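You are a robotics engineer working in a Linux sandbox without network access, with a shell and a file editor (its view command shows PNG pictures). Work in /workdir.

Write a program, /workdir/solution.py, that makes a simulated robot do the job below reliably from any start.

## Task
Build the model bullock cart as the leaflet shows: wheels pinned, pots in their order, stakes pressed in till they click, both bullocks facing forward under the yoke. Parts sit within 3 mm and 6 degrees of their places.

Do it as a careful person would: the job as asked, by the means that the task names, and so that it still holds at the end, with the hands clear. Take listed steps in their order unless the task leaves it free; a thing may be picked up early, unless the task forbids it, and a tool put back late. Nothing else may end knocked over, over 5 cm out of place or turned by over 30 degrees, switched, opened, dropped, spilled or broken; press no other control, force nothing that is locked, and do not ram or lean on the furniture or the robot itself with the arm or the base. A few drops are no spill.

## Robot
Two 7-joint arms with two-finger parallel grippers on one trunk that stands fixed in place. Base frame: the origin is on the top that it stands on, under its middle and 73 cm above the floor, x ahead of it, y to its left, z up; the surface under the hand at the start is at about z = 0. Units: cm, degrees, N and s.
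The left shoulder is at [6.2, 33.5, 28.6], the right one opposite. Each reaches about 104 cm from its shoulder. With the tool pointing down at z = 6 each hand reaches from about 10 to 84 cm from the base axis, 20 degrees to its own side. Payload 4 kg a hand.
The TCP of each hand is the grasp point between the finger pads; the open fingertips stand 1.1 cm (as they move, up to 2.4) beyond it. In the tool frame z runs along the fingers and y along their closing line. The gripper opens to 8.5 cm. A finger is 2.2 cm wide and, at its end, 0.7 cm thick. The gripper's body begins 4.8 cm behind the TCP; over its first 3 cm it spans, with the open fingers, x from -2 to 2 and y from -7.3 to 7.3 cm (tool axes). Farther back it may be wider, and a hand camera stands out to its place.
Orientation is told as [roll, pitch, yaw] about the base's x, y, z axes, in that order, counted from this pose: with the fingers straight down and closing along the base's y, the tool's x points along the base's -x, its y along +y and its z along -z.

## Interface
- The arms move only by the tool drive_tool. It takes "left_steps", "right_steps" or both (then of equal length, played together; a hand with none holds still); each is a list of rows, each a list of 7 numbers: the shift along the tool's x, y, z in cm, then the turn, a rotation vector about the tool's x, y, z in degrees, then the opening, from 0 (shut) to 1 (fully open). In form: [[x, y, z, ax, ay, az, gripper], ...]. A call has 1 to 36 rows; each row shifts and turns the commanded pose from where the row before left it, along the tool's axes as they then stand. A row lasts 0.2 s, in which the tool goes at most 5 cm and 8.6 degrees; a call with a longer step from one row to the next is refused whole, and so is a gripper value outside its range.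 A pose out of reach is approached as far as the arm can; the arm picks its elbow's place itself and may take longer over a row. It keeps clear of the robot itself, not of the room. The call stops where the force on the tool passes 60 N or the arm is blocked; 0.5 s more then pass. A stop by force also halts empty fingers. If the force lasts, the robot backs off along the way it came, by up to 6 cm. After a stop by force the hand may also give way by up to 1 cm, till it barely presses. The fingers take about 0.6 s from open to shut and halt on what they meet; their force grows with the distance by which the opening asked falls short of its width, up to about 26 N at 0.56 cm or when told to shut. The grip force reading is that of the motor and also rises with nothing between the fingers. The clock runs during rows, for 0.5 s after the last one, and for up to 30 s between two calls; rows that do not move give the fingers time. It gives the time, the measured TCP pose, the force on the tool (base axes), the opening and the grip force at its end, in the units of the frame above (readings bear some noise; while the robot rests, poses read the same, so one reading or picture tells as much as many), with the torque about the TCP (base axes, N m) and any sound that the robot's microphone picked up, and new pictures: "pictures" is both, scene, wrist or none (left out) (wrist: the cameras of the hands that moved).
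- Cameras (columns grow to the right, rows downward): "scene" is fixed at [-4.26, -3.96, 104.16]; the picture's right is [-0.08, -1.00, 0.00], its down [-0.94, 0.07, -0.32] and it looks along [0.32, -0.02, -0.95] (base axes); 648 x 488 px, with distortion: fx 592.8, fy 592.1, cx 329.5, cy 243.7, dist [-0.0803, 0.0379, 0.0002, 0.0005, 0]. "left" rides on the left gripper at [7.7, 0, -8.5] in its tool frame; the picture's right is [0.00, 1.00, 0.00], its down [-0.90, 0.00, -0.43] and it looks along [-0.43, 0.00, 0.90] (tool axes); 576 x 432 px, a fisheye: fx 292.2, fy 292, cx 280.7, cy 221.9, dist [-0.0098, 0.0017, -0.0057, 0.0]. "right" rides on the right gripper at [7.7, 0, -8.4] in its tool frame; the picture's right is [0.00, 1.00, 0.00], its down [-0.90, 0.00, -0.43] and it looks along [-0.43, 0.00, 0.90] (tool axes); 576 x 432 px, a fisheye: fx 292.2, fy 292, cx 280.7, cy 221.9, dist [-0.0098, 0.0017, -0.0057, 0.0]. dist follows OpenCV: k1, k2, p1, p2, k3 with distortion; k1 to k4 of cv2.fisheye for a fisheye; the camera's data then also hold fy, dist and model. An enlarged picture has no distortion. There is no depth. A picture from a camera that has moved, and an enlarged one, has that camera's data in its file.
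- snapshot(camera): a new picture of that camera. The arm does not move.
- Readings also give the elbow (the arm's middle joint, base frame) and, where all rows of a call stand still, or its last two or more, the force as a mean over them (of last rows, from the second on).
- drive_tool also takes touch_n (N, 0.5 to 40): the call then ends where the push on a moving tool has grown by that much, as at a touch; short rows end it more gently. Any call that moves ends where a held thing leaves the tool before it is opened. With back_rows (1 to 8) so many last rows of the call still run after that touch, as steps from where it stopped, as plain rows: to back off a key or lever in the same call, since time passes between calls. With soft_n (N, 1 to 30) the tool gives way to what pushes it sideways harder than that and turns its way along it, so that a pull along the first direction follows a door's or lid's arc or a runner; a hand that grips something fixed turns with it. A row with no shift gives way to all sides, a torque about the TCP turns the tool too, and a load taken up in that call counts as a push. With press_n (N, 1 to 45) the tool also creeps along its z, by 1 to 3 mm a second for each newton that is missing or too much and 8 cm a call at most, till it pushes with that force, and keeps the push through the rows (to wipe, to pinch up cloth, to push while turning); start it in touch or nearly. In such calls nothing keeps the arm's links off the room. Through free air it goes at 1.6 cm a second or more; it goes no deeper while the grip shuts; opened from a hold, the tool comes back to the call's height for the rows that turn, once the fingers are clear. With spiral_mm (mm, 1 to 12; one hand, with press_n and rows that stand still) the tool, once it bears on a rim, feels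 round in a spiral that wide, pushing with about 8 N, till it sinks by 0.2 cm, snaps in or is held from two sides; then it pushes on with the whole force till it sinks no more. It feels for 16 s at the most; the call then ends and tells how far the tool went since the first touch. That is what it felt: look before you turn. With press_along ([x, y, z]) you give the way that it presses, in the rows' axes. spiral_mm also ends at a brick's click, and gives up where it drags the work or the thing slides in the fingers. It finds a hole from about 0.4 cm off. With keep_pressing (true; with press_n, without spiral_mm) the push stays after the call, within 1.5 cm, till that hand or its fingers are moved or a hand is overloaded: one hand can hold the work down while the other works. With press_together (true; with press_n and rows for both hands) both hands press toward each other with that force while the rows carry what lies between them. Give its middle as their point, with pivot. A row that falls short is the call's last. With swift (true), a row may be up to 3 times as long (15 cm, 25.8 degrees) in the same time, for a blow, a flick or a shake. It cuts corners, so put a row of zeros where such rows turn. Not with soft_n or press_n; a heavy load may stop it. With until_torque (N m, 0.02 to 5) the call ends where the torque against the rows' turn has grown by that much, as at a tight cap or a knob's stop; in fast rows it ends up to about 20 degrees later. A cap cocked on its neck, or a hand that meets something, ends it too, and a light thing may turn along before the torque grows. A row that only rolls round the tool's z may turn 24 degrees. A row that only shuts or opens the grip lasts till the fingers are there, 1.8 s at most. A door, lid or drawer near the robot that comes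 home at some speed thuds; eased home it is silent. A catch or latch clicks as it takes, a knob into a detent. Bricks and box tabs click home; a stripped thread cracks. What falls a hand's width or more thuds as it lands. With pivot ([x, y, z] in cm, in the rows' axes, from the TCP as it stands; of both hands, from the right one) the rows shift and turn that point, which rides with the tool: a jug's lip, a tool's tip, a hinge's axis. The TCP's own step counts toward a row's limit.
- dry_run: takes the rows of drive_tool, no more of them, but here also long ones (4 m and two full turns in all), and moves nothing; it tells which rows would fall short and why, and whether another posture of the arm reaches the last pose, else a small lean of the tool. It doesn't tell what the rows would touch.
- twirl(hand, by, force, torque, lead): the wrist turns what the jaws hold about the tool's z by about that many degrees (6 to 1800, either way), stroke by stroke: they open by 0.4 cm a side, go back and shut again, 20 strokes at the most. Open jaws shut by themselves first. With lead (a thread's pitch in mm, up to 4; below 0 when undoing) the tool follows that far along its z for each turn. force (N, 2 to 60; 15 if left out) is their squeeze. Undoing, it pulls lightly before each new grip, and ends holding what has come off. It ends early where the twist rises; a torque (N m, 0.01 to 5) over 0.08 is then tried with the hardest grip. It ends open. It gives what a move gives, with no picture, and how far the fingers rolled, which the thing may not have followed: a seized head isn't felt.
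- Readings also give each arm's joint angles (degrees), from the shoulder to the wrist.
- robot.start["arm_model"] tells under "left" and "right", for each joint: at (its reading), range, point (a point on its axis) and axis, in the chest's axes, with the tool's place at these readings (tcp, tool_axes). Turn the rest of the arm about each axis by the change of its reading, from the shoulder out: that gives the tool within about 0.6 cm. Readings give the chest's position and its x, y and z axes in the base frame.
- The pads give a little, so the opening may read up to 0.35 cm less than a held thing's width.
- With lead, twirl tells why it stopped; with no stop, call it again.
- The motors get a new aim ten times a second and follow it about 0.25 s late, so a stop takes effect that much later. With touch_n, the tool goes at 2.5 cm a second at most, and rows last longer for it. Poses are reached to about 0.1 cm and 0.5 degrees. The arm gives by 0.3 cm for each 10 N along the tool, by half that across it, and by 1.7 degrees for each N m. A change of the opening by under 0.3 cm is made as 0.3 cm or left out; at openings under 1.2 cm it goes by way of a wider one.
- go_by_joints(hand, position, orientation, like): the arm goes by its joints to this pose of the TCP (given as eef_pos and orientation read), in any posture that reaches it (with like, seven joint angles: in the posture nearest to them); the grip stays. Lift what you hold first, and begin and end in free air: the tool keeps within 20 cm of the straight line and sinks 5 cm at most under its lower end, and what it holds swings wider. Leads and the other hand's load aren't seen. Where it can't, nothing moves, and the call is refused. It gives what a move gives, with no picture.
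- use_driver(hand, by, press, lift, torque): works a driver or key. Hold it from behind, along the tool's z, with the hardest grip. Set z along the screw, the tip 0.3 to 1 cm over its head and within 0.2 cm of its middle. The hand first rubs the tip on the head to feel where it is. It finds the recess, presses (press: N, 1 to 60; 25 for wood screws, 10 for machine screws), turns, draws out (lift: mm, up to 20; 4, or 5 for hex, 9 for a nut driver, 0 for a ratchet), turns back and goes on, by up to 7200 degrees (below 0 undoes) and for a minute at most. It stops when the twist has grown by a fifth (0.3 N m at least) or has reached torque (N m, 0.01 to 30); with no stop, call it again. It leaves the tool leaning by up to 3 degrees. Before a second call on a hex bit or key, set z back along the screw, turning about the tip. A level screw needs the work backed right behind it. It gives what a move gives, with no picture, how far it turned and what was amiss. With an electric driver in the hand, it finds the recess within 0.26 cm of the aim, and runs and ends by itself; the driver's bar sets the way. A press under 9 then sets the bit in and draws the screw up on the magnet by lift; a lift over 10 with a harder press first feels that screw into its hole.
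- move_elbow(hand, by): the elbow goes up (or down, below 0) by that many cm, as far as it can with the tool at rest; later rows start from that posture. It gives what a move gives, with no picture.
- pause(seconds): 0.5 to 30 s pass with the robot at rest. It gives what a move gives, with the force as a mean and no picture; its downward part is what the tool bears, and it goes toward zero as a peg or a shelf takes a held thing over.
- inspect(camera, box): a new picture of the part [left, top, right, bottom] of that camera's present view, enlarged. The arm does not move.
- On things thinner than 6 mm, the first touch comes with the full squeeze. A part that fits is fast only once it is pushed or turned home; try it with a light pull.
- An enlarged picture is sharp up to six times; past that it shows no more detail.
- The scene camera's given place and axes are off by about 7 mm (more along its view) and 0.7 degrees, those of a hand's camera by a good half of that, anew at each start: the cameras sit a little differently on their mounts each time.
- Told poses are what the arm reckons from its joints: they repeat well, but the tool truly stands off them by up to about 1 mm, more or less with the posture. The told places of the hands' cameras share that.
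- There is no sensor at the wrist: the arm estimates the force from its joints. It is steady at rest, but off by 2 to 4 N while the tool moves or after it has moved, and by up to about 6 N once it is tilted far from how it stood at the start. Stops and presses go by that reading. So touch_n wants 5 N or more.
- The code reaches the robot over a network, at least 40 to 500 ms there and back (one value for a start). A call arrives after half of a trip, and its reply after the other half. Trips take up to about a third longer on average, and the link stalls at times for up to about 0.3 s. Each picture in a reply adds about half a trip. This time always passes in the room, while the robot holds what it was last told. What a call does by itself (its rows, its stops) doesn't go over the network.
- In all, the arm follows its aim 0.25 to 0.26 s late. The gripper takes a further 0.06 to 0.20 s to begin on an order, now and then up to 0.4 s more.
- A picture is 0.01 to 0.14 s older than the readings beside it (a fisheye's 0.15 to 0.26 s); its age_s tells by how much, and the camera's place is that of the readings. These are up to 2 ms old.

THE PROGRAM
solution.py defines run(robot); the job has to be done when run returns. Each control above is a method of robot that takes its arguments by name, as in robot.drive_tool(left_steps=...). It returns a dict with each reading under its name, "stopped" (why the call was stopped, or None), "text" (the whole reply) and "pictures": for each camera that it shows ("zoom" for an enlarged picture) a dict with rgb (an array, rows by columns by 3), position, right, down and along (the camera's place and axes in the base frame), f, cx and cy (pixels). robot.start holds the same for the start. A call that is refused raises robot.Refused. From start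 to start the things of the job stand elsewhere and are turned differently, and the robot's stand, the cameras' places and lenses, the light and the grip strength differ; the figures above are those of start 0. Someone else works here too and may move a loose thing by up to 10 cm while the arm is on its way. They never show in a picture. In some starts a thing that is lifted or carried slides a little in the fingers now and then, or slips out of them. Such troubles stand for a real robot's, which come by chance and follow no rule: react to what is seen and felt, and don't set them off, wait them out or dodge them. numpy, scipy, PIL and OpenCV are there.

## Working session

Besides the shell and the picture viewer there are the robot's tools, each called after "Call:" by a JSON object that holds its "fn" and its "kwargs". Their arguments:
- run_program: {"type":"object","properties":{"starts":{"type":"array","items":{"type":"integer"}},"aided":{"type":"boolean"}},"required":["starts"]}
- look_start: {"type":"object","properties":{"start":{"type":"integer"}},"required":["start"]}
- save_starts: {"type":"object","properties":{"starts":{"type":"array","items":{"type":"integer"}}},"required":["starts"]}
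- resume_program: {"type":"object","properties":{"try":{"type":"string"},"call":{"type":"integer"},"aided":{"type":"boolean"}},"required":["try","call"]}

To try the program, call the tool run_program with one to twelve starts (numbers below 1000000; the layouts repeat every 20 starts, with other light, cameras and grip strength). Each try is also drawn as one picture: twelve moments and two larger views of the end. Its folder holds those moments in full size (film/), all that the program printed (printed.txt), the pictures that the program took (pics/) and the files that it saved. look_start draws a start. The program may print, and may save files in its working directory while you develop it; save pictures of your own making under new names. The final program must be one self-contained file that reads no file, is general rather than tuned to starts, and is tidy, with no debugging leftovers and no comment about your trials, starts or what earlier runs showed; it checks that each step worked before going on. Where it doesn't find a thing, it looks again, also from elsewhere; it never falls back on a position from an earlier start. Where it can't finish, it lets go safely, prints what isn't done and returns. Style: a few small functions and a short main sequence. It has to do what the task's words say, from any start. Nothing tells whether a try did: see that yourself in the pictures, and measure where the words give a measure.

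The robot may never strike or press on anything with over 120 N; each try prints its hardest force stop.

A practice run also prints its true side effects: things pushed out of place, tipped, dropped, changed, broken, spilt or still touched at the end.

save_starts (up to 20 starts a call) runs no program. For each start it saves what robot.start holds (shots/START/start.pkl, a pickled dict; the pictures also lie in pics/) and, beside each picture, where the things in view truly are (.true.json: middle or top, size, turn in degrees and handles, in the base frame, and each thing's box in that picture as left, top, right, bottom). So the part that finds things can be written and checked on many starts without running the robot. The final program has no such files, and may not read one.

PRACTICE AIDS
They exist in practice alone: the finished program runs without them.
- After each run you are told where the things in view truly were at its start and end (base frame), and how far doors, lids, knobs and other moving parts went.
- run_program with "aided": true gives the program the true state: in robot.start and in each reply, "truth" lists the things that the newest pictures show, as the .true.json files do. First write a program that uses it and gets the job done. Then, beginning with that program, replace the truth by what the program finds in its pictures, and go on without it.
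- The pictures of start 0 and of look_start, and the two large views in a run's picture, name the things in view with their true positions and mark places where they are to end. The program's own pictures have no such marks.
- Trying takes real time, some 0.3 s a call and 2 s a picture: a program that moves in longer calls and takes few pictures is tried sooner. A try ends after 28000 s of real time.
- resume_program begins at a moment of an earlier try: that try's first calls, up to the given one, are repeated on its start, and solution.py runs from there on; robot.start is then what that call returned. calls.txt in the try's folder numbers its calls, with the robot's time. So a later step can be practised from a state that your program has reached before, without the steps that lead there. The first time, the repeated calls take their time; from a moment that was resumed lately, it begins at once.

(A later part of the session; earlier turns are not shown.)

Call:
{"fn": "run_program", "kwargs": {"starts": [0], "aided": true}}

```text
start 0: the program ran to its end; ended at 12 s after 13 calls; force stops 0; side effects: none; picture: runs/003_start0/film.png
truly, at the start (base frame, cm): cart body middle [30.3, -5.1, 4.8], turned -90.0 degrees; cart wheel middle [21.7, 20.5, 5.1], turned -5.0 degrees; brass linchpin middle [27.0, 25.5, 2.2], turned -5.0 degrees; side rail middle [26.8, -42.2, 1.1], turned 0.0 degrees; toy bullock middle [25.4, -33.4, 5.1], turned 0.0 degrees; cart wheel middle [35.7, 19.2, 5.1], turned -5.0 degrees; brass linchpin middle [31.4, 25.1, 2.2], turned -5.0 degrees; side rail middle [26.8, -38.0, 1.1], turned 0.0 degrees; toy bullock middle [25.4, -28.2, 5.1], turned 0.0 degrees; orange pot middle [42.3, -29.0, 3.1], turned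 0.0 degrees; purple pot middle [42.3, -41.4, 3.1], turned 0.0 degrees; teal pot middle [42.3, -35.2, 3.1], turned 0.0 degrees; red yoke middle [37.4, -32.7, 1.1], turned 0.0 degrees; yellow stake middle [18.9, 33.0, 3.5], turned -5.0 degrees; yellow stake middle [23.3, 32.6, 3.5], turned -5.0 degrees; yellow stake middle [27.6, 32.2, 3.5], turned -5.0 degrees
truly, at the end (base frame, cm): cart body middle [30.3, -5.1, 4.8], turned -90.0 degrees; cart wheel middle [21.7, 20.5, 5.1], turned -5.0 degrees; brass linchpin middle [27.0, 25.5, 2.2], turned -5.0 degrees; side rail middle [26.8, -42.2, 1.1], turned 0.0 degrees; toy bullock middle [25.4, -33.4, 5.1], turned 0.0 degrees; cart wheel middle [35.7, 19.2, 5.1], turned -5.0 degrees; brass linchpin middle [31.4, 25.1, 2.2], turned -5.0 degrees; side rail middle [26.8, -38.0, 1.1], turned 0.0 degrees; toy bullock middle [25.4, -28.2, 5.1], turned 0.0 degrees; orange pot middle [42.3, -29.0, 3.1], turned 0.0 degrees; purple pot middle [42.3, -41.4, 3.1], turned 0.0 degrees; teal pot middle [42.3, -35.2, 3.1], turned 0.0 degrees; red yoke middle [37.4, -32.7, 1.1], turned 0.0 degrees; yellow stake middle [18.9, 33.0, 3.5], turned -5.0 degrees; yellow stake middle [23.3, 32.6, 3.5], turned -5.0 degrees; yellow stake middle [27.6, 32.2, 3.5], turned -5.0 degrees
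left [37.97, 2.97, 36.03] [0.0, 0.0, 0.0] None [26.9, 19.0, -23.9, 75.3, 7.6, 87.2, 130.0]
left [37.96, -7.01, 24.97] [0.0, -24.8, -0.2] None [50.8, 24.3, -19.6, 93.8, 36.8, 58.8, 93.7]
clock: 3.5
left_eef_pos: [37.96, -7.01, 24.97]
left_orientation: [0.0, -24.8, -0.2]
left_ft_force: [1.7, -0.1, 2.6]
left_wrist_torque: [0.05, 0.52, 0.0]
left_width: 8.51
left_grasp_force: 0.1
left_joint angles: [50.8, 24.3, -19.6, 93.8, 36.8, 58.8, 93.7]
left_elbow: [17.3, 20.11, 66.99]
right_eef_pos: [46.88, -41.64, 27.19]
right_orientation: [0.1, 0.0, 0.0]
right_ft_force: [-0.4, -0.3, 1.0]
right_wrist_torque: [0.01, -0.08, -0.01]
right_width: 8.51
right_grasp_force: 0.0
right_joint angles: [26.2, 22.0, 54.2, 94.3, -18.6, 73.3, -148.5]
right_elbow: [20.9, -26.59, 67.4]
left joints allow a turn about the tool's z of: [90.0, -330.0]
chest position: [-0.02, 0.01, 28.58]
chest axes: [[1.0, 0.0, 0.0], [0.0, 1.0, 0.0], [0.0, 0.0, 1.0]]
2.41 times; it has an f, cx and cy of its own {'position': array([27.44, -7.  , 29.42]), 'right': array([ 3.7e-03,  1.0e+00, -2.0e-04]), 'down': array([ 0.6389, -0.0022,  0.7693]), 'along': array([ 0.7693, -0.0029, -0.6389]), 'f': 705.2, 'cx': -22.8, 'cy': 251.3, 'age_s': 0.21, 'rgb': (576, 576, 3)}
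left [29.86, 25.09, 30.01] [0.1, -0.2, 0.2] None [11.7, -6.6, -5.7, 114.0, -0.6, 72.4, 162.6]
4.79 times; it has an f, cx and cy of its own {'position': array([ -4.26,  -3.96, 104.16]), 'right': array([-0.0753, -0.9972,  0.    ]), 'down': array([-0.9438,  0.0713, -0.3226]), 'along': array([ 0.3217, -0.0243, -0.9465]), 'f': 2841.3, 'cx': 188.4, 'cy': 889.7, 'age_s': 0.016, 'rgb': (488, 648, 3)}
```

```bash
cd /workdir && ls -R runs/003_start0 | head -80; cat runs/003_start0/calls.txt | cut -c1-200; python3 -c "
import cv2,glob
for f in sorted(glob.glob('runs/003_start0/pics/*.png')): print(f,cv2.imread(f).shape)"
```

```text
runs/003_start0:
calls.txt
film
film.png
pics
printed.txt
solution.py

runs/003_start0/film:
00_0s.png
01_0s.png
02_5s.png
03_5s.png
04_5s.png
05_5s.png
06_9s.png
07_9s.png
08_9s.png
09_9s.png
10_12s.png
11_12s.png

runs/003_start0/pics:
000_left.json
000_left.png
000_right.json
000_right.png
000_scene.json
000_scene.png
002_left.json
002_left.png
003_zoom.json
003_zoom.png
004_zoom.json
004_zoom.png
005_zoom.json
005_zoom.png
006_zoom.json
006_zoom.png
008_zoom.json
008_zoom.png
009_left.json
009_left.png
009_scene.json
009_scene.png
010_zoom.json
010_zoom.png
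011_zoom.json
011_zoom.png
012_zoom.json
012_zoom.png
013_zoom.json
013_zoom.png
014_zoom.json
014_zoom.png
1 1.5 s drive_tool
2 3.5 s drive_tool
3 4.0 s inspect
4 4.4 s inspect
5 4.8 s inspect
6 5.4 s inspect
7 5.8 s inspect
8 9.3 s drive_tool
9 9.9 s inspect
10 10.3 s inspect
11 10.8 s inspect
12 11.2 s inspect
13 11.7 s inspect
runs/003_start0/pics/000_left.png (432, 576, 3)
runs/003_start0/pics/000_right.png (432, 576, 3)
runs/003_start0/pics/000_scene.png (488, 648, 3)
runs/003_start0/pics/002_left.png (432, 576, 3)
runs/003_start0/pics/003_zoom.png (576, 576, 3)
runs/003_start0/pics/004_zoom.png (576, 576, 3)
runs/003_start0/pics/005_zoom.png (576, 576, 3)
runs/003_start0/pics/006_zoom.png (576, 576, 3)
runs/003_start0/pics/008_zoom.png (576, 576, 3)
runs/003_start0/pics/009_left.png (432, 576, 3)
runs/003_start0/pics/009_scene.png (488, 648, 3)
runs/003_start0/pics/010_zoom.png (488, 648, 3)
runs/003_start0/pics/011_zoom.png (488, 648, 3)
runs/003_start0/pics/012_zoom.png (488, 648, 3)
runs/003_start0/pics/013_zoom.png (488, 648, 3)
runs/003_start0/pics/014_zoom.png (488, 648, 3)
```

```bash
cd /workdir && cat > dev/mos.py <<'EOF'
import sys,cv2,numpy as np
def mosaic(ims,cols,out,scale=1.0):
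    h=max(i.shape[0] for i in ims); w=max(i.shape[1] for i in ims)
    ims=[cv2.copyMakeBorder(i,0,h-i.shape[0],0,w-i.shape[1],cv2.BORDER_CONSTANT) for i in ims]
    while len(ims)%cols: ims.append(np.zeros_like(ims[0]))
    m=np.vstack([np.hstack(ims[j:j+cols]) for j in range(0,len(ims),cols)])
    if scale!=1: m=cv2.resize(m,None,fx=scale,fy=scale,interpolation=cv2.INTER_AREA if scale<1 else cv2.INTER_CUBIC)
    cv2.imwrite(out,m)
if __name__=='__main__':
    out,cols,scale=sys.argv[1],int(sys.argv[2]),float(sys.argv[3])
    ims=[]
    for f in sys.argv[4:]:
        r=f.endswith(':r')
        i=cv2.imread(f[:-2] if r else f)
        ims.append(cv2.rotate(i,cv2.ROTATE_180) if r else i)
    mosaic(ims,cols,out,scale)
EOF
P=runs/003_start0/pics; python3 dev/mos.py v/a.png 2 1 $P/011_zoom.png $P/012_zoom.png $P/013_zoom.png $P/014_zoom.png;  python3 dev/mos.py v/b.png 2 1 $P/008_zoom.png:r $P/006_zoom.png:r $P/005_zoom.png:r $P/004_zoom.png:r
```

```text
(no output)
```

View /workdir/v/a.png

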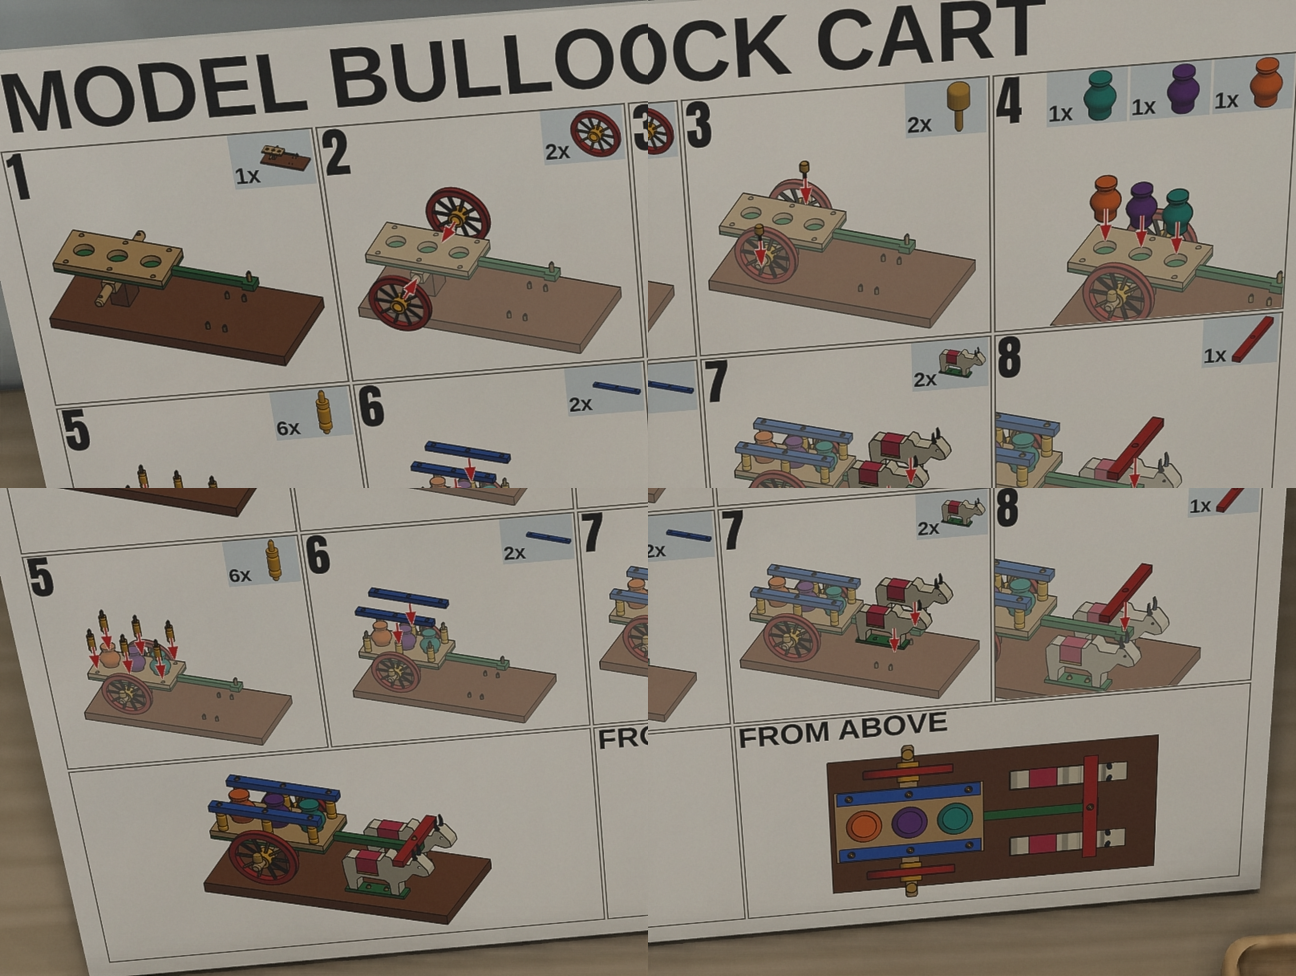

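View /workdir/v/b.png

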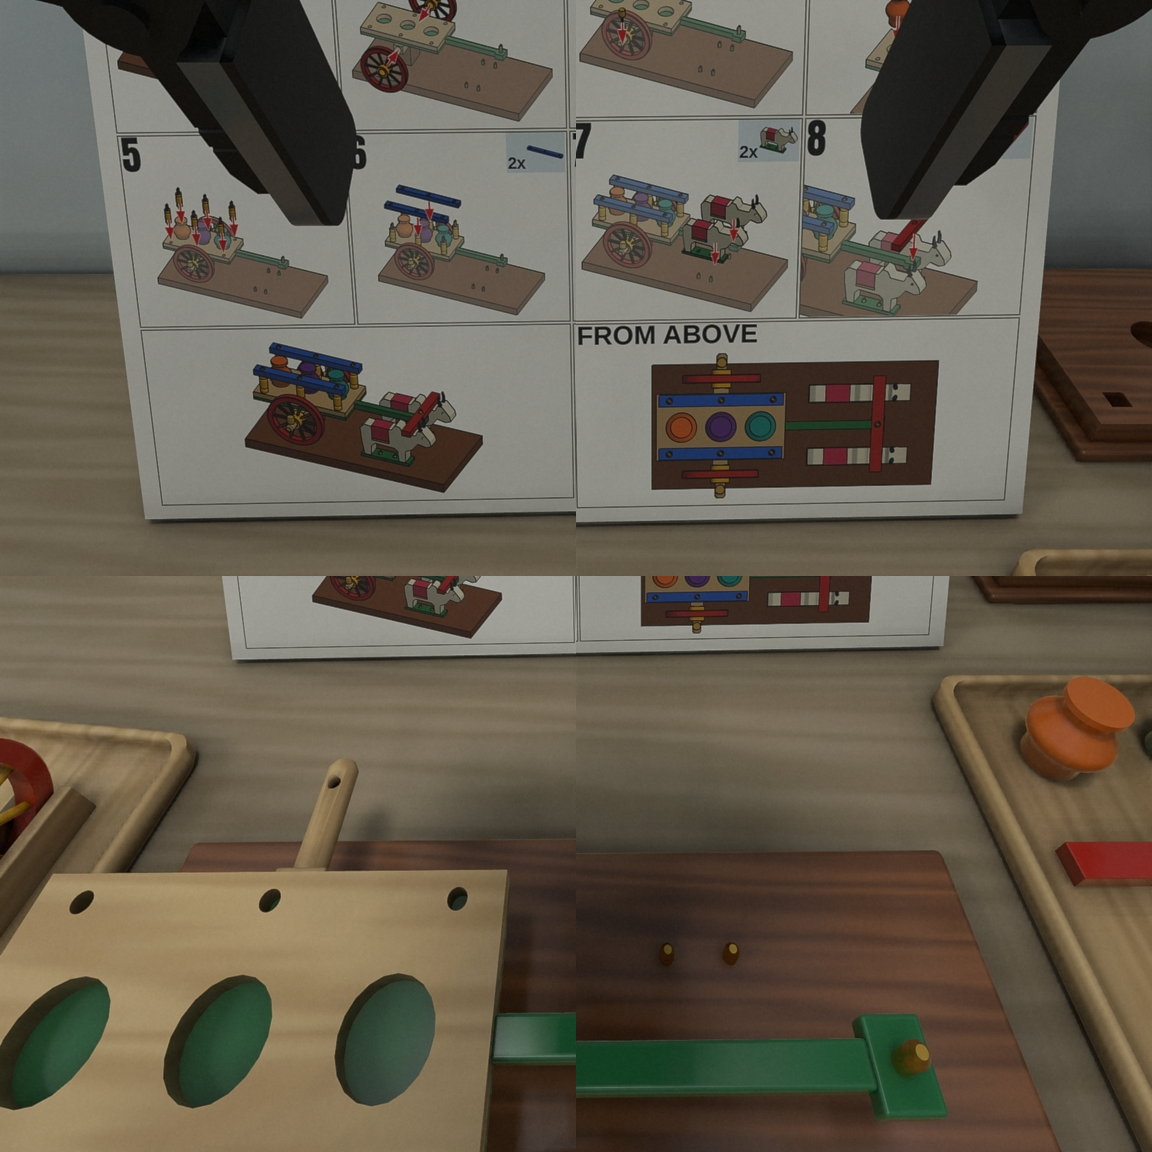

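```bash
cd /workdir && cat > dev/base.py <<'EOF'
import numpy as np, cv2, pickle
from scipy.spatial.transform import Rotation as Rot
R0=np.diag([-1.,1,-1])
def rot(o): return Rot.from_euler('xyz',o,degrees=True).as_matrix()@R0
CAMP=np.array([7.7,0,-8.5]); CAMR=np.array([[0,1,0],[-.903,0,-.43],[-.43,0,.903]]).T
class A:
    def __init__(s,robot): s.r=robot; s.last=robot.start; s.log=[]
    def pose(s,h): return np.array(s.last[h+'_eef_pos']),rot(s.last[h+'_orientation'])
    def go(s,h,p,Rb,g=1.0,**kw):
        if np.ndim(Rb)==1: Rb=rot(Rb)
        p0,Ra=s.pose(h); p=np.array(p,float)
        rv=Rot.from_matrix(Ra.T@Rb).as_rotvec()
        n=int(max(1,np.ceil(np.linalg.norm(p-p0)/3),np.ceil(np.degrees(np.linalg.norm(rv))/8)))
        rows=[];R=Ra
        for i in range(n):
            rows.append([*(R.T@(p-p0)/n),*np.degrees(rv/n),g]); R=R@Rot.from_rotvec(rv/n).as_matrix()
        rows+= [[0,0,0,0,0,0,g]]*3
        s.last=s.r.drive_tool(**{h+'_steps':[[float(x) for x in r] for r in rows]},**kw)
        print(h,np.round(p,2),s.last[h+'_eef_pos'],s.last[h+'_orientation'],s.last['stopped'],s.last[h+'_joint angles'])
        return s.last
    def keep(s,tag,h,pic):
        s.log.append(dict(tag=tag,hand=h,pic=pic,read={k:v for k,v in s.last.items() if k not in('pictures','arm_model')}))
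    def snap(s,h,tag):
        p=s.r.snapshot(camera=h)['pictures'][h]; s.keep(tag,h,p); s.pic=p; return p
    def zoom(s,h,X,half,tag):
        p=s.pic; d=np.array(X)-p['position']; x,y,z=d@p['right'],d@p['down'],d@p['along']
        r=np.hypot(x,y); th=np.arctan2(r,z); u=p['cx']+p['f']*th*x/r; v=p['cy']+p['f']*th*y/r
        u=np.clip(u,half,576-half); v=np.clip(v,half,432-half)
        q=s.r.inspect(camera=h,box=[int(u-half),int(v-half),int(u+half),int(v+half)])
        print(tag,[int(u-half),int(v-half),int(u+half),int(v+half)],q['text'],q['pictures']['zoom']['cx'],q['pictures']['zoom']['cy'],q['pictures']['zoom']['along'])
        s.keep(tag,h,q['pictures']['zoom'])
    def view(s,h,X,dist,o,up=0.0,g=1.0):
        R=rot(o); C=R@CAMR
        d=C@np.array([0,-np.sin(np.radians(up)),np.cos(np.radians(up))])
        return s.go(h,np.array(X)-d*dist-R@CAMP,R,g)
    def save(s,name): pickle.dump(s.log,open(name,'wb'))
EOF
cat dev/base.py > solution.py; cat >> solution.py <<'EOF'
def run(robot):
    a=A(robot)
    print(robot.start['truth'])
    a.go('left',[33,3,33],[0,0,0])
    deck=[30.3,3.5,8]
    for i,(o,dist,up) in enumerate([([0,0,0],20,20),([0,0,-45],20,10),([0,0,-90],20,10),([0,0,45],20,10),([0,0,90],20,10),([0,-30,-60],22,5),([0,-35,0],20,5)]):
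        a.view('left',deck,dist,o,up); a.snap('left',f'deck{i}'); a.zoom('left',deck,140,f'deck{i}z')
    a.zoom('left',[30.3,-12,6],120,'pole')
    a.go('left',[30,20,25],[0,0,0])
    for i,(o,dist,up) in enumerate([([0,0,0],20,20),([0,-30,-90],20,10),([0,-20,-45],20,10)]):
        a.view('left',[28,24,4],dist,o,up); a.snap('left',f'trayL{i}')
        a.zoom('left',[21.7,20.5,5],80,f'wheel{i}'); a.zoom('left',[27,25.5,2.2],48,f'pin{i}')
    for i,(o,dist,up) in enumerate([([0,0,0],17,20),([0,-35,-90],17,5)]):
        a.view('left',[27.6,32.2,3.5],dist,o,up); a.snap('left',f'stakes{i}'); a.zoom('left',[27.6,32.2,3.5],60,f'stake{i}')
    a.go('left',[30,30,25],[0,0,0])
    a.go('right',[35,-35,28],[0,0,0])
    for i,(o,dist,up) in enumerate([([0,0,0],22,20),([0,-20,90],22,10),([0,-20,45],22,10),([0,-25,-80],22,10)]):
        a.view('right',[32,-34,4],dist,o,up); a.snap('right',f'trayR{i}')
        a.zoom('right',[25.4,-30.5,5],100,f'bull{i}'); a.zoom('right',[42.3,-35.2,3],80,f'pot{i}'); a.zoom('right',[26.8,-40,1.5],100,f'rail{i}')
    a.go('right',[35,-30,28],[0,0,0])
    for i,(o,dist,up) in enumerate([([0,0,0],20,20),([0,-20,90],20,10),([0,-30,30],20,10)]):
        a.view('right',[30.3,-13,5],dist,o,up); a.snap('right',f'front{i}'); a.zoom('right',[30.3,-13,4],100,f'front{i}z')
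    a.save('log.pkl')
EOF
```

```text
(no output)
```

Call:
{"fn": "run_program", "kwargs": {"starts": [0], "aided": true}}

```text
start 0: the program ran to its end; ended at 103 s after 74 calls; force stops 0; side effects: none; picture: runs/004_start0/film.png
truly, at the start (base frame, cm): cart body middle [30.3, -5.1, 4.8], turned -90.0 degrees; cart wheel middle [21.7, 20.5, 5.1], turned -5.0 degrees; brass linchpin middle [27.0, 25.5, 2.2], turned -5.0 degrees; side rail middle [26.8, -42.2, 1.1], turned 0.0 degrees; toy bullock middle [25.4, -33.4, 5.1], turned 0.0 degrees; cart wheel middle [35.7, 19.2, 5.1], turned -5.0 degrees; brass linchpin middle [31.4, 25.1, 2.2], turned -5.0 degrees; side rail middle [26.8, -38.0, 1.1], turned 0.0 degrees; toy bullock middle [25.4, -28.2, 5.1], turned 0.0 degrees; orange pot middle [42.3, -29.0, 3.1], turned 0.0 degrees; purple pot middle [42.3, -41.4, 3.1], turned 0.0 degrees; teal pot middle [42.3, -35.2, 3.1], turned 0.0 degrees; red yoke middle [37.4, -32.7, 1.1], turned 0.0 degrees; yellow stake middle [18.9, 33.0, 3.5], turned -5.0 degrees; yellow stake middle [23.3, 32.6, 3.5], turned -5.0 degrees; yellow stake middle [27.6, 32.2, 3.5], turned -5.0 degrees
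truly, at the end (base frame, cm): cart body middle [30.3, -5.1, 4.8], turned -90.0 degrees; cart wheel middle [21.7, 20.5, 5.1], turned -5.0 degrees; brass linchpin middle [27.0, 25.5, 2.2], turned -5.0 degrees; toy bullock middle [25.4, -33.4, 5.1], turned 0.0 degrees; cart wheel middle [35.7, 19.2, 5.1], turned -5.0 degrees; brass linchpin middle [31.4, 25.1, 2.2], turned -5.0 degrees; side rail middle [26.8, -38.0, 1.1], turned 0.0 degrees; toy bullock middle [25.4, -28.2, 5.1], turned 0.0 degrees; orange pot middle [42.3, -29.0, 3.1], turned 0.0 degrees; purple pot middle [42.3, -41.4, 3.1], turned 0.0 degrees; teal pot middle [42.3, -35.2, 3.1], turned 0.0 degrees; red yoke middle [37.4, -32.7, 1.1], turned 0.0 degrees; yellow stake middle [18.9, 33.0, 3.5], turned -5.0 degrees; yellow stake middle [23.3, 32.6, 3.5], turned -5.0 degrees; yellow stake middle [27.6, 32.2, 3.5], turned -5.0 degrees; yellow stake middle [32.0, 31.8, 3.5], turned -5.0 degrees
0] 1.92 times; it has an f, cx and cy of its own 139.5 618.4 [ 0.431   0.0026 -0.9024]
pot0 [186, 155, 346, 315] 3.36 times; it has an f, cx and cy of its own 343.3 238.0 [ 0.4309  0.0025 -0.9024]
rail0 [105, 0, 305, 200] 1.79 times; it has an f, cx and cy of its own 503.7 615.3 [ 0.4309  0.0025 -0.9024]
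right [ 32.   -36.62  16.57] [32.04, -36.55, 16.56] [-0.1, -20.0, 89.8] None [16.4, 17.5, 56.2, 128.4, -34.7, 60.7, -27.6]
bull1 [264, 112, 464, 312] 2.35 times; it has an f, cx and cy of its own 42.3 319.3 [ 0.0045  0.7139 -0.7002]
pot1 [74, 73, 234, 233] 2.40 times; it has an f, cx and cy of its own 689.1 520.0 [ 0.0044  0.7139 -0.7002]
rail1 [255, 0, 455, 200] 1.80 times; it has an f, cx and cy of its own 75.4 615.4 [ 0.0044  0.7139 -0.7002]
right [ 30.15 -35.85  16.57] [30.23, -35.88, 16.55] [-0.1, -19.8, 45.2] None [30.8, -1.3, 63.5, 143.3, -31.1, 37.1, -77.0]
bull2 [284, 54, 484, 254] 2.00 times; it has an f, cx and cy of its own -6.8 489.5 [ 0.5011  0.5035 -0.704 ]
pot2 [115, 140, 275, 300] 3.07 times; it has an f, cx and cy of its own 593.2 295.1 [ 0.501   0.5034 -0.704 ]
rail2 [174, 0, 374, 200] 2.07 times; it has an f, cx and cy of its own 308.7 621.4 [ 0.501   0.5035 -0.704 ]
right [ 31.36 -30.35  16.29] [30.32, -35.16, 16.49] [-0.7, -20.2, 29.2] None [-88.0, -4.6, -56.4, 145.1, -40.7, 33.3, -85.9]
bull3 [283, 22, 483, 222] 1.85 times; it has an f, cx and cy of its own -4.3 574.5 [ 0.6303  0.3398 -0.698 ]
pot3 [142, 149, 302, 309] 3.22 times; it has an f, cx and cy of its own 503.4 260.7 [ 0.6303  0.34   -0.6979]
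rail3 [146, 0, 346, 200] 1.98 times; it has an f, cx and cy of its own 392.2 619.5 [ 0.6303  0.34   -0.698 ]
right [ 35. -30.  28.] [35.03, -30.03, 28.03] [-0.2, -0.1, 0.0] None [-104.7, -32.9, -72.1, 110.4, -31.3, 82.0, -139.5]
right [ 36.1  -13.    16.41] [35.99, -12.92, 16.53] [0.1, 0.0, 0.0] None [-95.9, -51.4, -86.6, 113.1, -52.9, 78.4, -153.7]
front0z [178, 17, 378, 217] 2.22 times; it has an f, cx and cy of its own 296.5 586.6 [ 0.4297  0.0021 -0.903 ]
right [ 30.3  -14.46  15.94] [30.34, -14.47, 15.88] [-0.1, -19.9, 90.1] None [-107.9, -22.0, -106.5, 132.5, -52.9, 55.2, -52.7]
front1z [183, 62, 383, 262] 2.45 times; it has an f, cx and cy of its own 280.5 467.0 [ 1.000e-04  7.123e-01 -7.019e-01]
right [ 27.41 -14.67  15.52] [28.97, -14.5, 15.86] [-1.0, -24.8, 60.6] None [-83.3, -19.3, -86.3, 145.0, -68.3, 42.3, -69.4]
front2z [178, 55, 378, 255] 2.43 times; it has an f, cx and cy of its own 296.4 486.9 [ 0.3902  0.6632 -0.6387]
```

```bash
cd /workdir; ls runs/*/ | head -30
```

```text
runs/002_start1/:
pics

runs/003_start0/:
calls.txt
film
film.png
pics
printed.txt
solution.py

runs/004_start0/:
calls.txt
film
film.png
log.pkl
pics
printed.txt
solution.py
```

```bash
cd /workdir && head -c 5000 runs/004_start0/printed.txt | cut -c1-900 | head -40; cat > dev/show.py <<'EOF'
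import sys,pickle,cv2
sys.path.insert(0,'/workdir/dev')
from mos import mosaic
log=pickle.load(open(sys.argv[1],'rb')); out,cols,scale=sys.argv[2],int(sys.argv[3]),float(sys.argv[4])
d={e['tag']:e for e in log}
ims=[]
for t in sys.argv[5:]:
    im=cv2.rotate(cv2.cvtColor(d[t]['pic']['rgb'],cv2.COLOR_RGB2BGR),cv2.ROTATE_180)
    cv2.putText(im,t,(5,15),0,0.5,(0,255,255),1); ims.append(im)
mosaic(ims,cols,out,scale)
EOF
L=runs/004_start0/log.pkl; python3 dev/show.py $L v/a.png 3 1 deck0z deck2z deck5z wheel0 wheel1 wheel2;python3 dev/show.py $L v/b.png 3 1 pin0 pin1 stake0 stake1 pot0 pot1;python3 dev/show.py $L v/c.png 3 1 bull0 bull1 bull2 rail0 front1z front2z
```

```text
[{'name': 'cart body', 'centre': [30.3, -5.1, 4.8], 'size': [33.0, 17.4, 9.6], 'yaw': -90.0, 'tilt': 0, 'foot_top_z': [0.0, 9.7]}, {'name': 'cart wheel', 'centre': [21.7, 20.5, 5.1], 'size': [9.0, 2.2, 9.0], 'yaw': -5.0, 'tilt': 0, 'foot_top_z': [0.6, 9.6]}, {'name': 'brass linchpin', 'centre': [27.0, 25.5, 2.2], 'size': [1.2, 1.2, 2.8], 'yaw': -5.0, 'tilt': 0, 'foot_top_z': [0.8, 3.6]}, {'name': 'side rail', 'centre': [26.8, -42.2, 1.1], 'size': [14.4, 1.4, 1.0], 'yaw': 0.0, 'tilt': 0, 'foot_top_z': [0.6, 1.6]}, {'name': 'toy bullock', 'centre': [25.4, -33.4, 5.1], 'size': [11.9, 2.3, 9.1], 'yaw': 0.0, 'tilt': 0, 'foot_top_z': [0.6, 9.7]}, {'name': 'cart wheel', 'centre': [35.7, 19.2, 5.1], 'size': [9.0, 2.2, 9.0], 'yaw': -5.0, 'tilt': 0, 'foot_top_z': [0.6, 9.6]}, {'name': 'brass linchpin', 'centre': [31.4, 25.1, 2.2], 'size': [1.2, 1.2, 2.8], 'yaw': -5.0, 'tilt': 0, 'foot_top_z': [0.8
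left [33.  3. 33.] [32.98, 3.04, 33.0] [0.0, 0.0, 0.0] None [28.3, 14.7, -25.7, 86.7, 6.4, 80.0, 125.6]
left [36.1   3.5  19.41] [36.12, 3.48, 19.41] [0.0, 0.0, 0.0] None [27.0, 24.3, -24.0, 100.3, 11.4, 57.8, 124.7]
deck0z [141, 0, 421, 280] 1.44 times; it has an f, cx and cy of its own 287.0 470.0 [ 4.296e-01  7.000e-04 -9.031e-01]
left [31.97  1.83 18.78] [32.02, 1.8, 18.75] [0.0, -0.1, -44.7] None [24.8, 25.0, -34.9, 103.7, 16.9, 56.4, 158.1]
deck1z [140, 29, 420, 309] 1.56 times; it has an f, cx and cy of its own 289.6 410.0 [ 0.3066 -0.3038 -0.902 ]
left [30.3   1.13 18.78] [30.2, 1.11, 18.76] [-0.4, 0.0, -90.1] None [7.3, 41.5, -74.0, 103.8, 42.6, 69.2, 175.5]
deck2z [142, 30, 422, 310] 1.56 times; it has an f, cx and cy of its own 284.5 408.0 [-0.0065 -0.429  -0.9032]
left [31.97  5.17 18.78] [32.01, 5.24, 18.75] [-0.1, -0.2, 44.8] None [15.7, 23.5, -41.8, 108.1, 19.0, 55.5, 69.0]
deck3z [140, 29, 420, 309] 1.56 times; it has an f, cx and cy of its own 289.6 410.0 [ 0.3074  0.3048 -0.9014]
left [30.3   5.87 18.78] [30.33, 5.85, 18.79] [0.1, -0.2, 90.0] None [23.7, 19.2, -31.2, 110.7, 12.3, 53.5, 29.2]
deck4z [140, 30, 420, 310] 1.56 times; it has an f, cx and cy of its own 289.6 407.8 [-0.0017  0.434  -0.9009]
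left [27.27  8.74 18.5 ] [27.27, 8.77, 18.5] [-0.2, -30.3, -60.0] None [-47.0, 12.0, -92.2, 144.1, 22.5, 7.7, 176.4]
deck5z [141, 55, 421, 335] 1.65 times; it has an f, cx and cy of its own 287.0 352.1 [ 0.4104 -0.7176 -0.5626]
left [25.01  3.5  16.79] [24.96, 3.51, 16.73] [0.2, -35.3, -0.1] None [44.3, 30.5, -58.7, 128.7, 67.9, 69.5, 32.4]
deck6z [140, 56, 420, 336] 1.65 times; it has an f, cx and cy of its own 289.6 349.8 [ 0.8731  0.0018 -0.4875]
pole [0, 60, 240, 300] 0.77 times; it has an f, cx and cy of its own 479.8 479.8 [ 0.8731  0.0019 -0.4876]
left [30. 20. 25.] [30.03, 20.01, 25.01] [-0.2, 0.1, 0.2] None [-40.2, 38.0, -105.9, 117.0, 37.1, 77.8, 101.3]
left [33.8  24.   15.41] [33.7, 24.04, 15.38] [-0.2, 0.1, 0.2] None [-39.0, 46.7, -91.5, 125.5, 51.8, 67.4, 100.7]
wheel0 [144, 0, 304, 160] 2.29 times; it has an f, cx and cy of its own 475.8 720.2 [ 4.285e-01 -9.000e-04 -9.036e-01]
pin0 [253, 57, 349, 153] 4.81 times; it has an f, cx and cy of its own 173.8 914.8 [ 4.284e-01 -9.000e-04 -9.036e-01]
left [28.   27.34 14.52] [28.11, 27.32, 14.54] [0.1, -29.5, -90.4] None [-50.0, 101.8, -141.3, 138.6, 57.7, 101.8, 175.2]
wheel1 [118, 134, 278, 294] 3.08 times; it has an f, cx and cy of its own 584.3 317.8 [-0.004  -0.8185 -0.5745]
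pin1 [216, 90, 312, 186] 5.30 times; it has an f, cx and cy of its own 386.2 767.8 [-0.004  -0.8186 -0.5744]
left [26.97 25.03 14.94] [27.67, 26.44, 14.69] [-0.9, -26.0, -72.1] None [-59.0, 83.6, -128.6, 145.1, 62.1, 80.6, 159.4]
wheel2 [98, 114, 258, 274] 2.84 times; it has an f, cx and cy of its own 640.5 390.0 [ 0.2257 -0.749  -0.623 ]
pin2 [221, 84, 317, 180] 5.24 times; it has an f, cx and cy of its own 356.4 797.2 [ 0.2256 -0.74
```

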